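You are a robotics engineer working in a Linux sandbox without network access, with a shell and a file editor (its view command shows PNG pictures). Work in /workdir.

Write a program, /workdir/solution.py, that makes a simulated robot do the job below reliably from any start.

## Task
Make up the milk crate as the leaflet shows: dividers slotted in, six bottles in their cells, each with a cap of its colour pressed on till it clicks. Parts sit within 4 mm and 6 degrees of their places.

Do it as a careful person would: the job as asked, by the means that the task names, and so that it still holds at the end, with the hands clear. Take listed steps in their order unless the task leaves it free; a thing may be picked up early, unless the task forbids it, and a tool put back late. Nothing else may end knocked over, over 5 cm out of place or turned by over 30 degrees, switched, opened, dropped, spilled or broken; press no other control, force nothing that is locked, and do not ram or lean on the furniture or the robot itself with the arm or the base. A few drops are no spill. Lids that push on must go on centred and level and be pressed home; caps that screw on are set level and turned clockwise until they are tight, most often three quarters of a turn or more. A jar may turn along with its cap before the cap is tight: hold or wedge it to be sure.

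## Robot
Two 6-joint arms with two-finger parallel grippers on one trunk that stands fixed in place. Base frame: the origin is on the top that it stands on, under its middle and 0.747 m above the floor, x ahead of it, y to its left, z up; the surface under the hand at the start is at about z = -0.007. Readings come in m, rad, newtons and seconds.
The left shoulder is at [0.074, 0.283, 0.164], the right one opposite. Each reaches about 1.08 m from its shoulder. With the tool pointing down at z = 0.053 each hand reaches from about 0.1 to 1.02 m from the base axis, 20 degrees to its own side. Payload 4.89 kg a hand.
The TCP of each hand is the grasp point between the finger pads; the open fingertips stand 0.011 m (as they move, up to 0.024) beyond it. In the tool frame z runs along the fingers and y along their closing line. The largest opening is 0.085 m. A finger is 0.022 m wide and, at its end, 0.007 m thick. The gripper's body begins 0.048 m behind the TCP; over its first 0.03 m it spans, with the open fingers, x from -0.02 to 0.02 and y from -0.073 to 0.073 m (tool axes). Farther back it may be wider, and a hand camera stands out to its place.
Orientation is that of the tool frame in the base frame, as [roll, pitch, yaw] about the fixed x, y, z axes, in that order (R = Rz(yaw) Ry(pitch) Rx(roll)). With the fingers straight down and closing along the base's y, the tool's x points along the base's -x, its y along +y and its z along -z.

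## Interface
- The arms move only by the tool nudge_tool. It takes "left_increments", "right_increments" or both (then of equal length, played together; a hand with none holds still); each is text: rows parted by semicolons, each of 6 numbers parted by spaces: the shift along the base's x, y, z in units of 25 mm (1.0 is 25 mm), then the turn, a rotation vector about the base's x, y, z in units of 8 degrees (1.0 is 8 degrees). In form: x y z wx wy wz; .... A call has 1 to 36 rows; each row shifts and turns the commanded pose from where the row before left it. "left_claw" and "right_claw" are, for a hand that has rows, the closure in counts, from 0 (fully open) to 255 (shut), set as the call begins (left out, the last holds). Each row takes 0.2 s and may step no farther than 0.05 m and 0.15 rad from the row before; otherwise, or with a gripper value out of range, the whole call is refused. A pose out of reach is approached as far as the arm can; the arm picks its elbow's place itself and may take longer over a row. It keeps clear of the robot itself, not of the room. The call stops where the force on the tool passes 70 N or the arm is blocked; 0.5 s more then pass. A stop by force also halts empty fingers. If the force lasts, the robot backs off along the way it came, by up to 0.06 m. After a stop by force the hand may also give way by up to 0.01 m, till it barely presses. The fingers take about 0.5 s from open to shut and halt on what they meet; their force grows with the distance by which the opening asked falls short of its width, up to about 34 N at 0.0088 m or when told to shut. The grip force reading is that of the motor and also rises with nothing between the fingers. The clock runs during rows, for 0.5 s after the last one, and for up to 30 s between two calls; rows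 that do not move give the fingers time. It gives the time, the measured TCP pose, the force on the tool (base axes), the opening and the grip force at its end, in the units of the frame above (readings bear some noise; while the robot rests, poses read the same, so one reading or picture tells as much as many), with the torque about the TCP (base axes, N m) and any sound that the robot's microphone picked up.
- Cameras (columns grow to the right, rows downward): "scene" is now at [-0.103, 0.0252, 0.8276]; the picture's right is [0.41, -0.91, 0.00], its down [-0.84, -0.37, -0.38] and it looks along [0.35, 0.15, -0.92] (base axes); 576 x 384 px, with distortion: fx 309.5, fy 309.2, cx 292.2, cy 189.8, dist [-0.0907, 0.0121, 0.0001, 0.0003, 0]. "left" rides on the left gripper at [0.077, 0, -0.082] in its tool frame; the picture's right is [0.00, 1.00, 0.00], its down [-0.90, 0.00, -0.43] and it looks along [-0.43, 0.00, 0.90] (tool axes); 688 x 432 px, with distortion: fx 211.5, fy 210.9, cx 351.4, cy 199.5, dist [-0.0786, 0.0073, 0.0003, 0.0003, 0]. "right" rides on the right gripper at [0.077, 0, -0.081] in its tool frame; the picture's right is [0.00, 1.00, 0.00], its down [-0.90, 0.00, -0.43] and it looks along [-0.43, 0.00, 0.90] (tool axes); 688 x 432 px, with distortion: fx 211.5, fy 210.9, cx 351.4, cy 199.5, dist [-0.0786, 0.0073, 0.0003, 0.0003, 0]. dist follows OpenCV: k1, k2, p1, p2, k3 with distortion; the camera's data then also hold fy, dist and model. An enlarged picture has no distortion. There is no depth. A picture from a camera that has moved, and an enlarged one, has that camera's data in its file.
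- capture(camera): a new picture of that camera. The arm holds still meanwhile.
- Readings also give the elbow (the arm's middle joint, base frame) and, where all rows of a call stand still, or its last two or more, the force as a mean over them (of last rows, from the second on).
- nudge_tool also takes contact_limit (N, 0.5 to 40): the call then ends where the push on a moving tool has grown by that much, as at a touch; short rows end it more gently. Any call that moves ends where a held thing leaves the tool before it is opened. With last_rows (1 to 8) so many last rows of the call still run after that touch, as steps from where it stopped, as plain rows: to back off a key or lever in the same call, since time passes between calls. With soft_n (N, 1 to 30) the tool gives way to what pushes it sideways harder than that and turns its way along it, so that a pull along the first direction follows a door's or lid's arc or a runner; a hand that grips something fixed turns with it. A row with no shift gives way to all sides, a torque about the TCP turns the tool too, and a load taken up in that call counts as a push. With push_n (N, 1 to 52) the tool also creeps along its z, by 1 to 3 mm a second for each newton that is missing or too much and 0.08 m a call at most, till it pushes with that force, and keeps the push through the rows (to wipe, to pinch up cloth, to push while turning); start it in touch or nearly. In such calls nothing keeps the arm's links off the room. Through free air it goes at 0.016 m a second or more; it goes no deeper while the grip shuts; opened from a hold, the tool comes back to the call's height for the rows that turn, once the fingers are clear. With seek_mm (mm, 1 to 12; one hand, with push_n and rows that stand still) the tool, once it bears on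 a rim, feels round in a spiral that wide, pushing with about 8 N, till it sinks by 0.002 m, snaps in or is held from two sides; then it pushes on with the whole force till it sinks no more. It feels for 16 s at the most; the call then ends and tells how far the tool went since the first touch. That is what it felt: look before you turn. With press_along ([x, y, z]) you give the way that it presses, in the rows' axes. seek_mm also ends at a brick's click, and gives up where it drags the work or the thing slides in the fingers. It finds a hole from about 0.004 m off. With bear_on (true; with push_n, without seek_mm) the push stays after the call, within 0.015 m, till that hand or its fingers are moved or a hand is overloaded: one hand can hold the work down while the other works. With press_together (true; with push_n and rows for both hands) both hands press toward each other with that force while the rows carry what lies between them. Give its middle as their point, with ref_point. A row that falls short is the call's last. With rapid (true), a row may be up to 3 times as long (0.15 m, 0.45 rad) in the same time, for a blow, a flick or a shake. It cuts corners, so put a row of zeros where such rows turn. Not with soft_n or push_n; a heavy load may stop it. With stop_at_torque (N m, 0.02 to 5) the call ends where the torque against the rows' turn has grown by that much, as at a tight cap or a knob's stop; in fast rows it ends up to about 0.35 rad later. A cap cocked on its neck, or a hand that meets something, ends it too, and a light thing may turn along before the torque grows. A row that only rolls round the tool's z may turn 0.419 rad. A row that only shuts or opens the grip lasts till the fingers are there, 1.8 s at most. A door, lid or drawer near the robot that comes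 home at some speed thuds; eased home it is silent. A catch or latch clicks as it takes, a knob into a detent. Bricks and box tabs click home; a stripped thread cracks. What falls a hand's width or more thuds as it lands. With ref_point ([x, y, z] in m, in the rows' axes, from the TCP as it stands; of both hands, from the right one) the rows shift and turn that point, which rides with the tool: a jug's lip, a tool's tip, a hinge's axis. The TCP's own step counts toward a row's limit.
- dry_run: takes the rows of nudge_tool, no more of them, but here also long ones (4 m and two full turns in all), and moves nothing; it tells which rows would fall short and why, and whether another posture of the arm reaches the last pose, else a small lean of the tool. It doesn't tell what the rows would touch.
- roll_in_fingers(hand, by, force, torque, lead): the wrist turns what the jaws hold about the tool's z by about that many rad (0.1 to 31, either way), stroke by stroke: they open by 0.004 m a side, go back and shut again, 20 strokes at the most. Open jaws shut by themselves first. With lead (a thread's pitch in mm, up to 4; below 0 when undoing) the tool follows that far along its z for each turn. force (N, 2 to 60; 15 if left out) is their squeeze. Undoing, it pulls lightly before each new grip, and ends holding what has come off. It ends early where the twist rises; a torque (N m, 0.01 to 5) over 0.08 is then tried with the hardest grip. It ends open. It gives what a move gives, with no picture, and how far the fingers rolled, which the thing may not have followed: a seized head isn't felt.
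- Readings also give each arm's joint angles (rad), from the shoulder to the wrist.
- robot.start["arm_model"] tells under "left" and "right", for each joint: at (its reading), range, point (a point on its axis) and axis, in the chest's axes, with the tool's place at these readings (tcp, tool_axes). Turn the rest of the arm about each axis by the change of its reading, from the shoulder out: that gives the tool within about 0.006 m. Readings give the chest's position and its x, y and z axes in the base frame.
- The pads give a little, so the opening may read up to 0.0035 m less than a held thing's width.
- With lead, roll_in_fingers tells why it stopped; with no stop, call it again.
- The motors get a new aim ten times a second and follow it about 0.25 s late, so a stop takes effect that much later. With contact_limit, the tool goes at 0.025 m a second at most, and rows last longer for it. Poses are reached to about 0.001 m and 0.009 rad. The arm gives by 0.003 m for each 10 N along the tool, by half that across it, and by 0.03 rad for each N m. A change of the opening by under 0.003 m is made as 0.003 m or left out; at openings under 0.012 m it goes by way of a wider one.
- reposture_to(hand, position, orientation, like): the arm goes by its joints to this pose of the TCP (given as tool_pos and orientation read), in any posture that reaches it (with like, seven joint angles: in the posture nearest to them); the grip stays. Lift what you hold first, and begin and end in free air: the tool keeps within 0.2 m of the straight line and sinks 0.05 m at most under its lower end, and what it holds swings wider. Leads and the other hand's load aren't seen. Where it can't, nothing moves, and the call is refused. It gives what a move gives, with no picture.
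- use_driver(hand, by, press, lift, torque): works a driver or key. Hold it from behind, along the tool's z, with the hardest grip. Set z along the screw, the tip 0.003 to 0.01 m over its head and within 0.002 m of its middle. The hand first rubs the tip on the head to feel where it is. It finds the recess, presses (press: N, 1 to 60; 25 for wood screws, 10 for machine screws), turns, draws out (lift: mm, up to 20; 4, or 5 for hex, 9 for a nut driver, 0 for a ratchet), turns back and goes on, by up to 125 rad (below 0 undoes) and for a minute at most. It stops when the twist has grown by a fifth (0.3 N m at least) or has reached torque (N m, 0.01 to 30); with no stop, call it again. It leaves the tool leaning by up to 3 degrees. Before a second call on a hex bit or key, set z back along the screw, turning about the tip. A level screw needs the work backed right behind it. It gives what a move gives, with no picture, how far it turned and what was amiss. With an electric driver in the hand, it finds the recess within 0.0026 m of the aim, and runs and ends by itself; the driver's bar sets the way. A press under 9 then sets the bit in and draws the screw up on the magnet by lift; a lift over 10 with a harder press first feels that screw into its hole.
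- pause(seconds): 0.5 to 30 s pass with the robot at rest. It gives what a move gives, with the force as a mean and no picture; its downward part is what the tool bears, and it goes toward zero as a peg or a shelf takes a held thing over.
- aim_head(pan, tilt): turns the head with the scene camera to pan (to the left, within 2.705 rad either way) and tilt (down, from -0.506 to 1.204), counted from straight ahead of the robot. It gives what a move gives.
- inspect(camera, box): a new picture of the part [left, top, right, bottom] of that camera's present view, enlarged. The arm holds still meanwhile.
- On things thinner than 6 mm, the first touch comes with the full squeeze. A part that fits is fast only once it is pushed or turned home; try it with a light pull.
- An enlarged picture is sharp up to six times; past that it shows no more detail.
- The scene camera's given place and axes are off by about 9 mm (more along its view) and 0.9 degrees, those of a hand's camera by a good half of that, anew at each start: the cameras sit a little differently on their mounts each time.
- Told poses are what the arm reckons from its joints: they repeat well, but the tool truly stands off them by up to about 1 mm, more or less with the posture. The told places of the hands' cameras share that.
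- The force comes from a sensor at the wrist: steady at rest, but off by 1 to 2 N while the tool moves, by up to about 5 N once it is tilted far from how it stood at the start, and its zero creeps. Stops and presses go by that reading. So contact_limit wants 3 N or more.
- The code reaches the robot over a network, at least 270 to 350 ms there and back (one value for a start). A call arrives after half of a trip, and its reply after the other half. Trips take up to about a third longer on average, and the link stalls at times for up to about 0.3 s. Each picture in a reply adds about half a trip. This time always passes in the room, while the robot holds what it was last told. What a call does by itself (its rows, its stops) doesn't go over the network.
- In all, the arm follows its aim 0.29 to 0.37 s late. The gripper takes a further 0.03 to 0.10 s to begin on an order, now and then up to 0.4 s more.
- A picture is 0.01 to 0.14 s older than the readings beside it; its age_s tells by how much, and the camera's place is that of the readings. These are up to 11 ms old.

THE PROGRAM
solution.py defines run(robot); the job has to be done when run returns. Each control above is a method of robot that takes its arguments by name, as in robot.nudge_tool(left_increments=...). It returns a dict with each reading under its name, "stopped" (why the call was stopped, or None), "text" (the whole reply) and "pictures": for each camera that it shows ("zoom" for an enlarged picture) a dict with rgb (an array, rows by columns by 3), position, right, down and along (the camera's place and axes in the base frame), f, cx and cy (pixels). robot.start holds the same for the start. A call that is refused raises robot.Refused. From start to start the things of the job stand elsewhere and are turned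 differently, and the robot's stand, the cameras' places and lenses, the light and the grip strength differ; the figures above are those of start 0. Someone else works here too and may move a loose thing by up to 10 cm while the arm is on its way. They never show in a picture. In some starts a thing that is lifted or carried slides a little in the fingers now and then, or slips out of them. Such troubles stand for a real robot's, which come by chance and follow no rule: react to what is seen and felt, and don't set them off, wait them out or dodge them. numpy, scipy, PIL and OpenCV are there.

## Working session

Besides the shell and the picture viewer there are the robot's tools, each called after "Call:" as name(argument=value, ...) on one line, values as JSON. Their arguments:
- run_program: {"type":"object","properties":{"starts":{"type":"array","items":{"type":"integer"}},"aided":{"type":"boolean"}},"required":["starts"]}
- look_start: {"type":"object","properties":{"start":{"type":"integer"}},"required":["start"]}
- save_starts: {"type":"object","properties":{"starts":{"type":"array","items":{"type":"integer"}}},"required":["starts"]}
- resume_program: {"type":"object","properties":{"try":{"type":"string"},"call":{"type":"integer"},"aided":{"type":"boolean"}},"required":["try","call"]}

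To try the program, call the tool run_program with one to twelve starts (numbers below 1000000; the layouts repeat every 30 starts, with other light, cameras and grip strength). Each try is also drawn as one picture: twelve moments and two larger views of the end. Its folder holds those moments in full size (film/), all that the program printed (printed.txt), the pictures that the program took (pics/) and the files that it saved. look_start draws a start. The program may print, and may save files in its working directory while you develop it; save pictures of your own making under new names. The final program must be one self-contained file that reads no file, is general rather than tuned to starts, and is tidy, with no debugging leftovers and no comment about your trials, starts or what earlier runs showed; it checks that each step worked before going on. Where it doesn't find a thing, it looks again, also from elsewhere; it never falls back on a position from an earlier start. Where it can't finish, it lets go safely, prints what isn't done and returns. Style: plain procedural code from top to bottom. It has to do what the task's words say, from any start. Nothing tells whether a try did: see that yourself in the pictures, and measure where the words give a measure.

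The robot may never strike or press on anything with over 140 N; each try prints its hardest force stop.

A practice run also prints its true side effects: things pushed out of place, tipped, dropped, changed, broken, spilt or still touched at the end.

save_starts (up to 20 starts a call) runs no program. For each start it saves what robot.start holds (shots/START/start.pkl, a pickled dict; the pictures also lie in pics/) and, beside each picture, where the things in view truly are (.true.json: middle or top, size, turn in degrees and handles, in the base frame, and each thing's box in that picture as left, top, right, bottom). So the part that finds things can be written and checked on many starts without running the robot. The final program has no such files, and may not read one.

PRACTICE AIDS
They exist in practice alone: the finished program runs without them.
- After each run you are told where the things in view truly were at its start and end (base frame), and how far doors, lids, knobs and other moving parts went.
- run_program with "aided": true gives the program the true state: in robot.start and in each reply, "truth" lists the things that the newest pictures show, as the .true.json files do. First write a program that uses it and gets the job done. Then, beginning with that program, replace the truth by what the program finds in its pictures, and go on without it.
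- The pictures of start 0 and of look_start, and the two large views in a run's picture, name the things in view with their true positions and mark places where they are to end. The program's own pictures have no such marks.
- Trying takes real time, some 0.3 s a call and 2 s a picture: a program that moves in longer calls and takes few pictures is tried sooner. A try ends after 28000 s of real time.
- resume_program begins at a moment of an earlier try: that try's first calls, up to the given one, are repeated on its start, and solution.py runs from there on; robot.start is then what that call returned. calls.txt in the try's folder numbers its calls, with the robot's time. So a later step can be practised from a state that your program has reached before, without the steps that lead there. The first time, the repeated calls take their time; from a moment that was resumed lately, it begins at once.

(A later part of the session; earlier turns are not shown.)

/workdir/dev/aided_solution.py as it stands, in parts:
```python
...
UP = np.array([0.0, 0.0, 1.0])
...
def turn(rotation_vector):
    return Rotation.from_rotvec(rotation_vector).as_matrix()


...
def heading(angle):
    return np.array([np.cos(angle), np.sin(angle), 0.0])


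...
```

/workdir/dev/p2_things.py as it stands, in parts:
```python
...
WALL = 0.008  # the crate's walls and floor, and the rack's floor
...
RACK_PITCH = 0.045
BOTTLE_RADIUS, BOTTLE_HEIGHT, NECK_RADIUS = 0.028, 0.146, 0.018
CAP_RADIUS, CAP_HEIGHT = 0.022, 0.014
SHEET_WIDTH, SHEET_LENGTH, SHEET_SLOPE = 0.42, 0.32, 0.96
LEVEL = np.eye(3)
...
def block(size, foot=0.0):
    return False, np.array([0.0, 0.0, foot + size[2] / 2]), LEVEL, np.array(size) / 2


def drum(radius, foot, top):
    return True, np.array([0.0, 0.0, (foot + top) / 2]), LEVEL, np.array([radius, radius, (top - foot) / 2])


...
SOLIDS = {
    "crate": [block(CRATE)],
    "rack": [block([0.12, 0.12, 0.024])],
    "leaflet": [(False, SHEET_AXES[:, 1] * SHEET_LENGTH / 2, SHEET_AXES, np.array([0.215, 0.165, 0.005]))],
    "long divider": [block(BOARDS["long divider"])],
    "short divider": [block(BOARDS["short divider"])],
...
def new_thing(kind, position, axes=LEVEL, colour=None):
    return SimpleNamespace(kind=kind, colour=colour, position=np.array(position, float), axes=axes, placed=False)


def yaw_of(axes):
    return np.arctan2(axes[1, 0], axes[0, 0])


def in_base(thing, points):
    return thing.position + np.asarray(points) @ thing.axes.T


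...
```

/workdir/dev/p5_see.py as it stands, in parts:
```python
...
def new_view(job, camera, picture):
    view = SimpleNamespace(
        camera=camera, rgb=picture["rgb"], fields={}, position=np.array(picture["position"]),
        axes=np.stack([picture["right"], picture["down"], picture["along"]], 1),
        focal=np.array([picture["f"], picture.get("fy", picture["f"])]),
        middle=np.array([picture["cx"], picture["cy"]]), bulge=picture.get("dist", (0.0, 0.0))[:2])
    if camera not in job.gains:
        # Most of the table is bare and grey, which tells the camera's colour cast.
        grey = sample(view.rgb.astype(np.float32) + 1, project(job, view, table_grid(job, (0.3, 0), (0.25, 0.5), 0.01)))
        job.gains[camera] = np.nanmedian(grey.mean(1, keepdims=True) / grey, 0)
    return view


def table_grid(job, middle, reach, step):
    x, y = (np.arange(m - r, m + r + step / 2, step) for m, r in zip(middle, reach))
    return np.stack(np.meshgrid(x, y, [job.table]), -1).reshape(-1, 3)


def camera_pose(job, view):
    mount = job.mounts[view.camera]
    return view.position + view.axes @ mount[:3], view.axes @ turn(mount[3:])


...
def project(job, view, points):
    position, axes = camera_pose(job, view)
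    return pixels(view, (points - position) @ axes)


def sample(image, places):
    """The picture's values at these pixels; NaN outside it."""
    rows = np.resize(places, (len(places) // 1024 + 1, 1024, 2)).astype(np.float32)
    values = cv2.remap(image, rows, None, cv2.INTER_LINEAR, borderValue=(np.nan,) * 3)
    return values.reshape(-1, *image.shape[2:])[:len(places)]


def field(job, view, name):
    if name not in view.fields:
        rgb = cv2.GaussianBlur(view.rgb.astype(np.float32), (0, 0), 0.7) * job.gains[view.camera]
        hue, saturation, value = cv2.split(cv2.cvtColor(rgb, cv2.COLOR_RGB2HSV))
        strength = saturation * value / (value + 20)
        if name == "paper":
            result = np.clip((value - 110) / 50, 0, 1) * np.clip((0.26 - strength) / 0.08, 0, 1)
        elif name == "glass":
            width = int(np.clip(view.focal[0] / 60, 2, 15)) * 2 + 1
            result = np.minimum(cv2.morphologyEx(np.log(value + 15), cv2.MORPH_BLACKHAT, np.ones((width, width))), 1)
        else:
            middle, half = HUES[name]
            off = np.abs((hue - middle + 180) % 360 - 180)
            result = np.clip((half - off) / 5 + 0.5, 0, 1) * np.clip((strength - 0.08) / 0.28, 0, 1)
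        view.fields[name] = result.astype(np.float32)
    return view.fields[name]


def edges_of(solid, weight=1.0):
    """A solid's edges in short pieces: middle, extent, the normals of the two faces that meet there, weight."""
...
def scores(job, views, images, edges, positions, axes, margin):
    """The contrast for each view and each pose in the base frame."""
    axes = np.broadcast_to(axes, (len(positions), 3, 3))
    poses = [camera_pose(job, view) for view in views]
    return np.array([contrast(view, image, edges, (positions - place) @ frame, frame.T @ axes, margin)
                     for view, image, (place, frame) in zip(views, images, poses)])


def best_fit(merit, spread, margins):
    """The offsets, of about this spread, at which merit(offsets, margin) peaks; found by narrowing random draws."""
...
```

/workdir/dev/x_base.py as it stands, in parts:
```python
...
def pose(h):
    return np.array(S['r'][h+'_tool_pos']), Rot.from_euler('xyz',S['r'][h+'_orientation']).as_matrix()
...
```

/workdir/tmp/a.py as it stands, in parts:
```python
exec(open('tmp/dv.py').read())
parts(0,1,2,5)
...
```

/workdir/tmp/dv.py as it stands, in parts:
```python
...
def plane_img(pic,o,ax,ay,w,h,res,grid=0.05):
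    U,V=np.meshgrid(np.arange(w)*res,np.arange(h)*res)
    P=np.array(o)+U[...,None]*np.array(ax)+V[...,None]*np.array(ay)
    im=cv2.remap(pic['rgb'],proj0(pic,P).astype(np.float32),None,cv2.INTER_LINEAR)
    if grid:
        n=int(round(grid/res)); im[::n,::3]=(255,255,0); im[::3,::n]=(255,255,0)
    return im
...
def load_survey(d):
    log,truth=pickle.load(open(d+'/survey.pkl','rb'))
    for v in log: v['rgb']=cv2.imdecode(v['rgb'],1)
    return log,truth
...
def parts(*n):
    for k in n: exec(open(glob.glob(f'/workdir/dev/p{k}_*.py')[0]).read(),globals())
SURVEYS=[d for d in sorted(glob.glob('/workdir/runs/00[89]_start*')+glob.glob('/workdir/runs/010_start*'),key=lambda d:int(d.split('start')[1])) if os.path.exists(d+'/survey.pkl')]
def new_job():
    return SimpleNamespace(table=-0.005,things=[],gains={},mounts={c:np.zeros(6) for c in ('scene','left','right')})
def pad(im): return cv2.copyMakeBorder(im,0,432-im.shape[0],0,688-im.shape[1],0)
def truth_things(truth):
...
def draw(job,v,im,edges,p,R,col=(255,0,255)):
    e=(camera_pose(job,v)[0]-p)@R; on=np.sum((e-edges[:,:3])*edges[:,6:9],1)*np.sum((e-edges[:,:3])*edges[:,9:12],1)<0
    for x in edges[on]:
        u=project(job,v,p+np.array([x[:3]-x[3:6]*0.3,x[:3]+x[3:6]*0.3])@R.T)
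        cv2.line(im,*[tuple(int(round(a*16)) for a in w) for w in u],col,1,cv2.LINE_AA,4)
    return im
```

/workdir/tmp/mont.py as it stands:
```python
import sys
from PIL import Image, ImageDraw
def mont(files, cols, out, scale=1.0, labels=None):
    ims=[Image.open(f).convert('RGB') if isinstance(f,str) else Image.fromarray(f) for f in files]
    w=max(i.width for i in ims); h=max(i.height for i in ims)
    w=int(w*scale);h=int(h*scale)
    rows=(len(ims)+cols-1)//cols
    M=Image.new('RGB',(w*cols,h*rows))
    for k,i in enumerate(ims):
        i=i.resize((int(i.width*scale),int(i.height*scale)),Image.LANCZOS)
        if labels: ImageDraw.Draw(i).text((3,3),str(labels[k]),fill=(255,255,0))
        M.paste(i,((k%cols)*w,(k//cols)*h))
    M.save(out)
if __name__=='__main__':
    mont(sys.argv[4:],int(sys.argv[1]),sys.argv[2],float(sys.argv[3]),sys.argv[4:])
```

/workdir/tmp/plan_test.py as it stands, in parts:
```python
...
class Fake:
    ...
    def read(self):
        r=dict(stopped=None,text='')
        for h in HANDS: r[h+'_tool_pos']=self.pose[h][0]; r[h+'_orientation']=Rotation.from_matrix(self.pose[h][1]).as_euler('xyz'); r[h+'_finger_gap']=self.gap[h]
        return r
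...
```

View /workdir/tmp/m1.png

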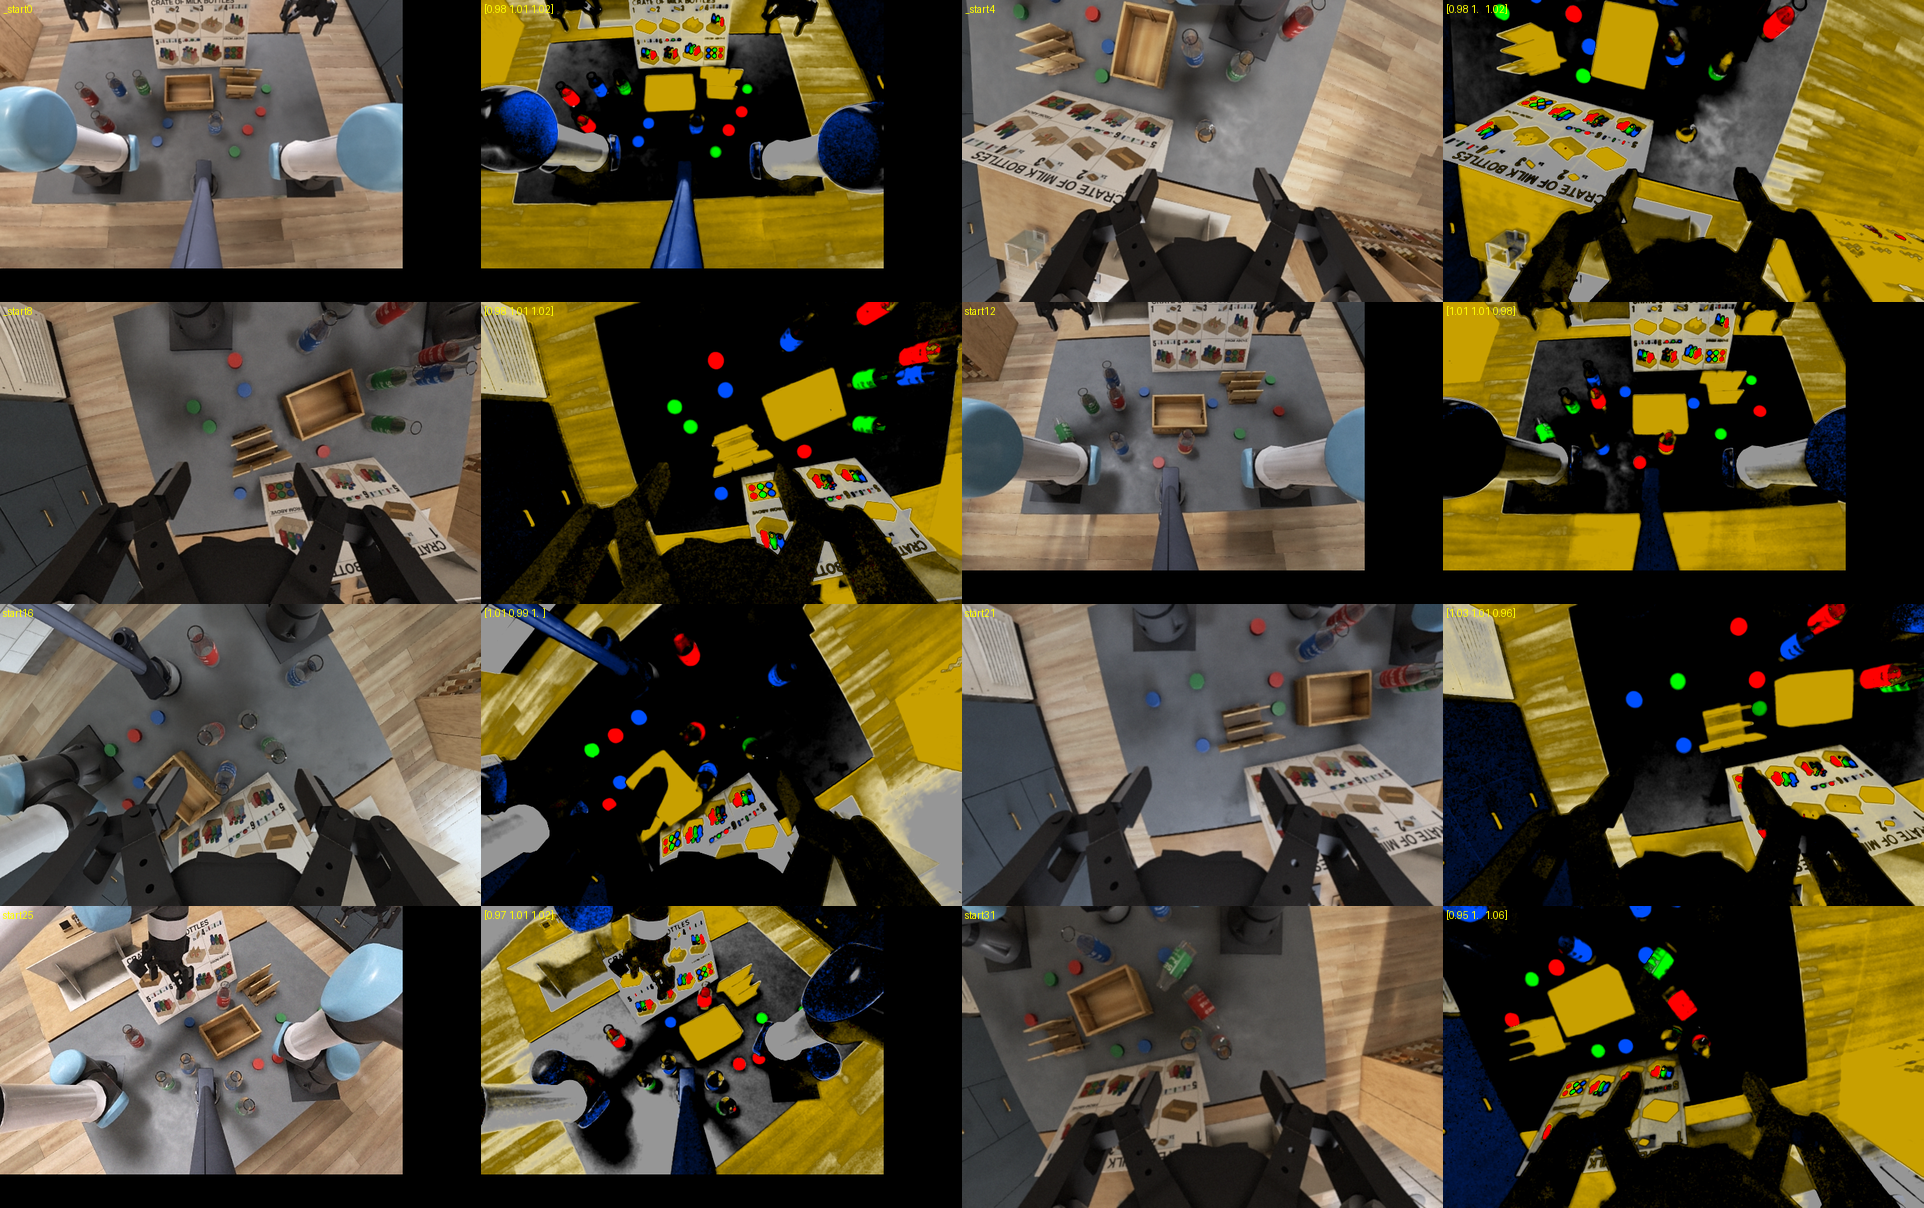

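```bash
cd /workdir && python3 - <<'E'
s=open('dev/p5_see.py').read()
s=s.replace("""            result = np.clip((value - 110) / 50, 0, 1) * np.clip((0.26 - strength) / 0.08, 0, 1)
""","""            white = np.log(rgb.min(2) + 10)
            result = np.clip((white - np.nanmedian(table_pixels(job, view, white))) / 0.4, 0, 1)
""")
s=s.replace("""        grey = sample(view.rgb.astype(np.float32) + 1, project(job, view, table_grid(job, (0.3, 0), (0.25, 0.5), 0.01)))
""","""        grey = table_pixels(job, view, view.rgb + 1.0)
""")
s=s.replace("""def camera_pose(""","""def table_pixels(job, view, image):
    return sample(image.astype(np.float32), project(job, view, table_grid(job, (0.3, 0.0), (0.25, 0.5), 0.01)))


def camera_pose(""")
open('dev/p5_see.py','w').write(s)
s=open('dev/p2_things.py').read()
s=s.replace("SHEET_WIDTH, SHEET_LENGTH, SHEET_SLOPE = 0.42, 0.32, 0.96","SHEET_WIDTH, SHEET_LENGTH, SHEET_SLOPE = 0.42, 0.32, 0.96")
s=s.replace("np.array([0.215, 0.165, 0.005]))],","np.array([SHEET_WIDTH, SHEET_LENGTH, 0.004]) / 2)],")
open('dev/p2_things.py','w').write(s)
E
cat > dev/p6_find.py <<'E'
# ---------------------------------------------------------------- finding things

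LABEL_FOOT, LABEL_TOP = 0.022, 0.085
RACK_SEATS = (("long divider", RACK_PITCH), ("short divider", 0.0), ("short divider", -RACK_PITCH))
LOOKS = {kind: edges_of(solids[0]) for kind, solids in SOLIDS.items()}
LOOKS["rack"] = edges_of(block([0.12, 0.12, WALL]))
# Of a bottle, the label shows well, and its inside at half strength through the glass.
LOOKS["bottle"] = np.r_[edges_of(drum(BOTTLE_RADIUS, LABEL_FOOT, LABEL_TOP)),
                        edges_of(drum(BOTTLE_RADIUS, LABEL_TOP - 0.0002, LABEL_TOP), -0.5)]


def shifted(edges, offset):
    return np.c_[edges[:, :3] + offset, edges[:, 3:]]


def unexplained(job, view, thing):
    """The field of the thing's colour, without what the other known things account for."""
    image = field(job, view, thing.colour).copy()
    for other in job.things:
        if other is not thing and other.colour in (thing.colour, "paper"):
            corners = project(job, view, in_base(other, LOOKS[other.kind][:, :3]))
            cv2.fillConvexPoly(image, cv2.convexHull(corners.round().astype(np.int32)), np.nan)
    return image


def pooled(by_view):
    """A thing may be hidden in many views, so only the three best ones count."""
    return np.sort(by_view, 0)[-3:].mean(0)


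def search(job, views, images, edges, places, attitudes, margin):
    """Tries each attitude (offset, axes) at each place. Gives the best score with its pose."""
    middle = attitudes[0][0] + attitudes[0][1] @ edges[:, :3].mean(0)
    hints = [sample(cv2.dilate(np.nan_to_num(image), np.ones((5, 5))), project(job, view, places + middle))
             for view, image in zip(views, images)]
    places = places[np.argsort(-np.nansum(hints, 0))[:600]]
    found = []
    for offset, axes in attitudes:
        merit = pooled(scores(job, views, images, edges, places + offset, axes, margin))
        found.append((merit.max(), places[np.argmax(merit)] + offset, axes))
    return max(found, key=lambda candidate: candidate[0])


def refine(job, views, images, edges, position, axes, spread, margins):
    def merit(offsets, margin):
        return scores(job, views, images, edges, position + offsets[:, :3], turn(offsets[:, 3:]) @ axes, margin).mean(0)

    offset, score = best_fit(merit, spread, margins)
    return score, position + offset[:3], turn(offset[3:]) @ axes


def turned(count, period=2 * np.pi):
    return [(np.zeros(3), turn(angle * UP)) for angle in np.arange(count) * period / count]


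E
cat > tmp/t1.py <<'E'
exec(open('tmp/dv.py').read())
parts(0,1,2,5,6)
import time
ims=[];lab=[]
for d in SURVEYS:
    log,truth=load_survey(d); job=new_job(); T=truth_things(truth); t0=time.time()
    V=[new_view(job,v['camera'],v) for v in log if v['tag']=='A']
    out=d[-7:]
    for kind,col,att,edges,mid,reach in (('leaflet','paper',[a for a in turned(72) if abs(yaw_of(a[1])+np.pi/2)<0.9],LOOKS['leaflet'],(0.45,0),(0.25,0.4)),('crate','wood',turned(12,np.pi),LOOKS['crate'],(0.3,0),(0.3,0.45)),('rack','wood',turned(24),np.concatenate([LOOKS['rack']]+[shifted(LOOKS[k],[0,y,WALL]) for k,y in RACK_SEATS]),(0.3,0),(0.3,0.5))):
        o=new_thing(kind,[0,0,0],LEVEL,col); I=[unexplained(job,v,o) for v in V]
        G=table_grid(job,mid,reach,0.015)
        if kind=='leaflet':
            s,p,R=max(((m.max(),G[np.argmax(m)],a) for _,a in att for m in [pooled(scores(job,V,I,edges,G,a,0.025))]),key=lambda c:c[0])
        else: s,p,R=search(job,V,I,edges,G,att,0.025)
        s2,o.position,o.axes=refine(job,V,I,edges,p,R,[.008,.008,0,0,0,.1],(0.025,0.012)); job.things.append(o)
        tt=[t for t in T if t.kind==kind]
        if kind=='rack': D=[t for t in T if 'divider' in t.kind]; tt=[new_thing('rack',np.mean([t.position for t in D],0),D[0].axes)]
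        if kind=='leaflet': tt=[new_thing('leaflet',np.array(t['centre'])-0.0965*heading(np.radians(t['yaw']+90)),turn(np.radians(t['yaw'])*UP)) for t in truth if 'leaflet' in t['name'] and t['yaw']<0]
        per=180 if kind=='crate' else 360
        out+=' | %s %.2f %.2f '%(kind,s,s2)+('%s %.0f'%(((o.position-tt[0].position)[:2]*1000).round(),(np.degrees(yaw_of(o.axes)-yaw_of(tt[0].axes))+per/2)%per-per/2) if tt else '')
        if len(ims)<12 and kind=='leaflet' and SURVEYS.index(d)%4==2: ims+=[pad(draw(job,v,v.rgb.copy(),edges,o.position,o.axes)) for v in V]
    print(out,'%.1fs'%(time.time()-t0),flush=True)
mont(ims,3,'tmp/m1.png',0.8)
E
timeout 550 python3 tmp/t1.py
```

```text
_start0 | leaflet 0.18 0.14  | crate 0.76 0.66 [-2.  8.] 0 | rack 0.31 0.34 [-1.  1.] -1 5.7s
_start1 | leaflet 0.19 0.13  | crate 0.77 0.65 [1. 7.] -0 | rack 0.34 0.32 [1. 3.] -2 5.9s
_start2 | leaflet 0.20 0.22  | crate 0.70 0.73 [ 3. -4.] -1 | rack 0.37 0.38 [ 3. -6.] 0 5.4s
_start3 | leaflet 0.21 0.24  | crate 0.77 0.69 [0. 3.] -1 | rack 0.37 0.33 [ 1. -1.] 1 5.8s
_start4 | leaflet 0.20 0.20  | crate 0.60 0.60 [-11.  -1.] 1 | rack 0.35 0.25 [-11.  -0.] 1 5.5s
_start5 | leaflet 0.19 0.12  | crate 0.72 0.80 [-1.  1.] 1 | rack 0.38 0.38 [3. 1.] 0 5.5s
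_start6 | leaflet 0.20 0.19  | crate 0.55 0.49 [8. 3.] -1 | rack 0.24 0.22 [4. 3.] -0 5.6s
_start7 | leaflet 0.16 0.16 [ 2. 73.] 2 | crate 0.76 0.71 [-1. -9.] 0 | rack 0.32 0.31 [  1. -12.] -2 5.5s
_start8 | leaflet 0.23 0.25  | crate 0.69 0.69 [-4. -6.] -1 | rack 0.26 0.26 [-5. -8.] 1 5.7s
_start9 | leaflet 0.19 0.21  | crate 0.80 0.76 [ 3. -0.] 0 | rack 0.32 0.30 [1. 4.] 0 5.6s
start10 | leaflet 0.20 0.17 [ -32. -196.] -2 | crate 0.71 0.64 [-4.  1.] -0 | rack 0.22 0.18 [-4. -7.] -89 5.8s
start11 | leaflet 0.25 0.20 [-13. -10.] 5 | crate 0.73 0.61 [-6. -8.] 1 | rack 0.36 0.31 [-2. -5.] -1 5.8s
start12 | leaflet 0.18 0.25  | crate 0.76 0.61 [ -3. -13.] 0 | rack 0.34 0.28 [  1. -16.] -0 5.4s
start13 | leaflet 0.17 0.18 [-18.  94.] -0 | crate 0.73 0.68 [-0.  7.] 1 | rack 0.32 0.27 [1. 5.] 1 5.5s
start14 | leaflet 0.19 0.21  | crate 0.75 0.75 [-3.  0.] 0 | rack 0.33 0.36 [-2.  3.] 0 5.5s
start15 | leaflet 0.17 0.12  | crate 0.76 0.71 [ 2. -3.] -1 | rack 0.36 0.34 [ 2. -4.] -1 5.6s
start16 | leaflet 0.13 0.12  | crate 0.30 0.28 [-14.   0.] 3 | rack 0.19 0.15 [-4. -0.] 5 5.6s
start17 | leaflet 0.18 0.20  | crate 0.76 0.60 [-2. -1.] -1 | rack 0.27 0.24 [ 2. -4.] 4 5.6s
start19 | leaflet 0.17 0.13  | crate 0.68 0.62 [-2. -1.] 1 | rack 0.33 0.31 [-2.  8.] 1 5.6s
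start20 | leaflet 0.31 0.34  | crate 0.76 0.63 [-2. -9.] 0 | rack 0.36 0.38 [-2. -5.] 1 5.6s
start21 | leaflet 0.22 0.20 [ 18. -67.] 0 | crate 0.72 0.60 [-1.  7.] -1 | rack 0.34 0.33 [-3.  2.] 0 5.8s
start22 | leaflet 0.17 0.14 [   7. -108.] 4 | crate 0.58 0.55 [ 3. -1.] -0 | rack 0.36 0.39 [1. 3.] 0 5.5s
start23 | leaflet 0.22 0.16  | crate 0.60 0.55 [-2. -1.] -1 | rack 0.24 0.29 [-2.  1.] -0 5.5s
start24 | leaflet 0.25 0.23  | crate 0.46 0.36 [-10.  -3.] 2 | rack 0.31 0.28 [ 2. -7.] 2 5.5s
start25 | leaflet 0.24 0.27  | crate 0.67 0.57 [-1. -2.] 0 | rack 0.31 0.27 [ -3. -10.] -1 5.7s
start26 | leaflet 0.21 0.22  | crate 0.77 0.69 [-1. -0.] -0 | rack 0.32 0.29 [-1.  1.] -0 5.5s
start27 | leaflet 0.17 0.13 [   2. -171.] -1 | crate 0.72 0.56 [-5.  0.] 1 | rack 0.25 0.24 [-7. -2.] 3 5.6s
start29 | leaflet 0.16 0.13 [-1.  6.] 0 | crate 0.42 0.35 [-5. -1.] 0 | rack 0.22 0.24 [-7.  0.] 0 5.6s
start31 | leaflet 0.20 0.19  | crate 0.79 0.77 [-0.  2.] 0 | rack 0.37 0.35 [-1.  4.] 1 5.5s
start34 | leaflet 0.25 0.27  | crate 0.67 0.58 [-1. -1.] 1 | rack 0.39 0.31 [-2. -4.] -1 5.6s
start36 | leaflet 0.27 0.24  | crate 0.62 0.57 [ 1. -3.] 0 | rack 0.34 0.37 [ 2. -1.] 1 5.4s
start42 | leaflet 0.24 0.28  | crate 0.78 0.63 [ 0. -3.] -0 | rack 0.31 0.29 [-1.  1.] 1 5.3s
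start45 | leaflet 0.18 0.15  | crate 0.62 0.52 [ 6. -5.] -0 | rack 0.35 0.31 [ 4. -3.] 1 5.4s
start58 | leaflet 0.15 0.13  | crate 0.60 0.63 [ 1. -2.] -0 | rack 0.32 0.33 [2. 2.] 1 5.3s
```

```bash
cd /workdir && cat > tmp/a.py <<'E'
exec(open('tmp/dv.py').read())
parts(0,1,2,5,6)
ims=[];lab=[];tops=[]
for d in SURVEYS:
    log,truth=load_survey(d); job=new_job(); T=truth_things(truth)
    L=[t for t in truth if 'leaflet' in t['name']]
    if not L: continue
    print(d[-7:],[(t['centre'],t['yaw'],t['size'],t['tilt']) for t in L])
    t=L[0]
    if t['yaw']>0 or len(ims)>=9: continue
    R=turn(np.radians(t['yaw'])*UP); A=R@turn([0.94,0,0]); c=np.array(t['centre'])
    for v in [v for v in log if v['tag']=='A' and v['camera']=='scene' or v['tag']=='mid']:
        ims.append(plane_img(v,c-0.3*A[:,0]+0.2*A[:,1],A[:,0],-A[:,1],600,450,0.001)); lab.append(d[-7:])
    v=[v for v in log if v['tag']=='out' and v['camera']=='left'][0]
    c[2]=-0.005
    tops+=[plane_img(w,c-1.0*R[:,0]+0.5*R[:,1],R[:,0],-R[:,1],600,450,0.003,0.15) for w in (log[0],v)]
mont(ims+tops,3,'tmp/m1.png',0.9)
E
python3 tmp/a.py
```

```text
_start2 [([0.607, 0.453, 0.129], 125.0, [0.42, 0.193, 0.265], 0)]
_start7 [([0.612, -0.1, 0.131], -88.0, [0.42, 0.193, 0.265], 0)]Traceback (most recent call last):
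  File "/workdir/tmp/a.py", line 14, in <module>
    v=[v for v in log if v['tag']=='out' and v['camera']=='left'][0]
      ~~~~~~~~~~~~~~~~~~~~~~~~~~~~~~~~~~~~~~~~~~~~~~~~~~~~~~~~~~~^^^
IndexError: list index out of range
```

View /workdir/tmp/m1.png

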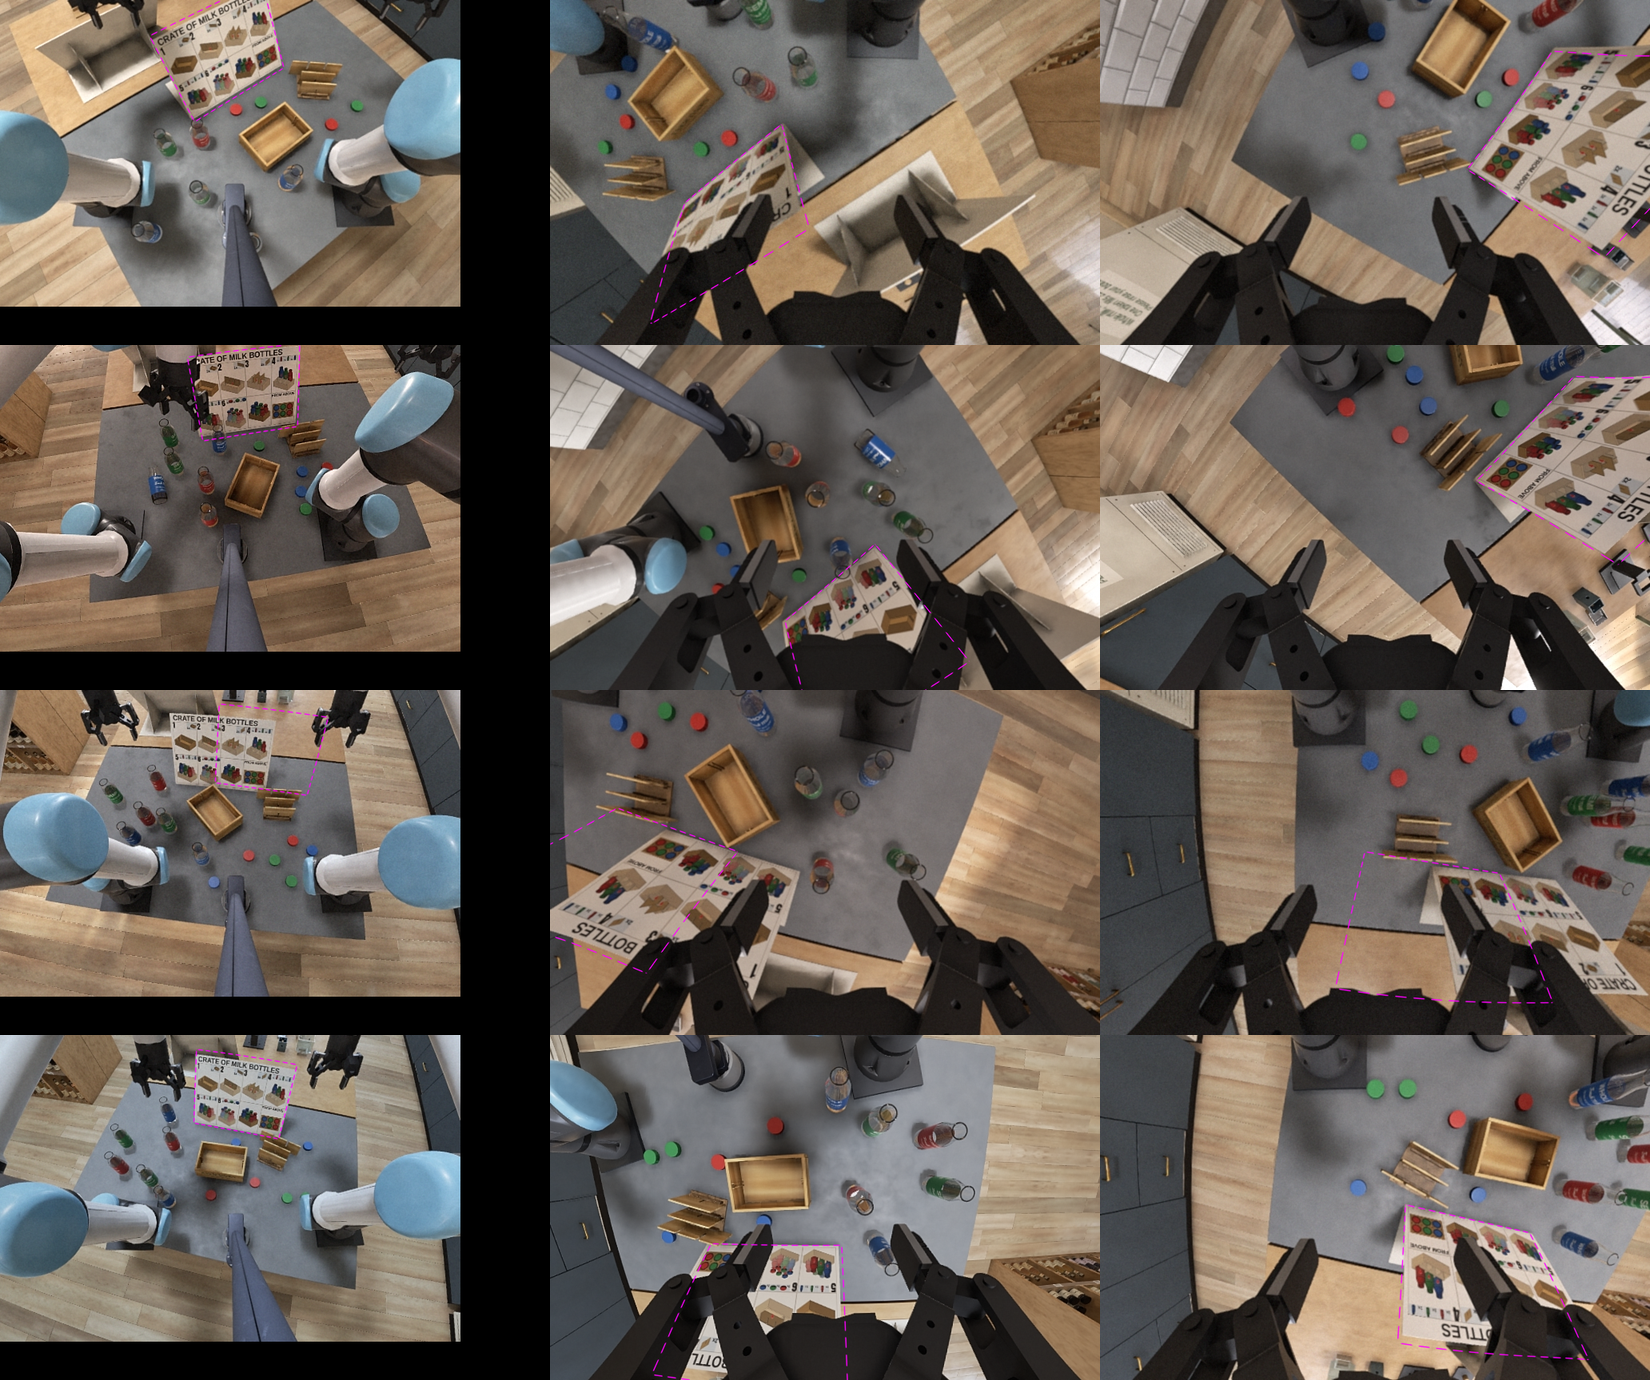

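```bash
cd /workdir && sed -i "s/v=\[v for v in log if v\['tag'\]=='out' and v\['camera'\]=='left'\]\[0\]/v=([v for v in log if v['tag']=='out' and v['camera']=='left']+[log[1]])[0]/; s/len(ims)>=9/len(ims)>=6/" tmp/a.py && python3 tmp/a.py
```

```text
_start2 [([0.607, 0.453, 0.129], 125.0, [0.42, 0.193, 0.265], 0)]
_start7 [([0.612, -0.1, 0.131], -88.0, [0.42, 0.193, 0.265], 0)]
start10 [([0.609, 0.061, 0.126], -97.0, [0.42, 0.193, 0.265], 0)]
start11 [([0.614, 0.013, 0.125], -85.0, [0.42, 0.193, 0.265], 0)]
start13 [([0.627, 0.034, 0.131], -76.0, [0.42, 0.193, 0.265], 0)]
start21 [([0.573, 0.065, 0.132], -77.0, [0.42, 0.193, 0.265], 0), ([0.822, 0.403, 0.132], 101.0, [0.42, 0.193, 0.265], 0)]
start22 [([0.615, 0.075, 0.127], -89.0, [0.42, 0.193, 0.265], 0)]
start27 [([0.629, -0.09, 0.124], -88.0, [0.42, 0.193, 0.265], 0)]
start29 [([0.566, -0.148, 0.125], -88.0, [0.42, 0.193, 0.265], 0)]
```

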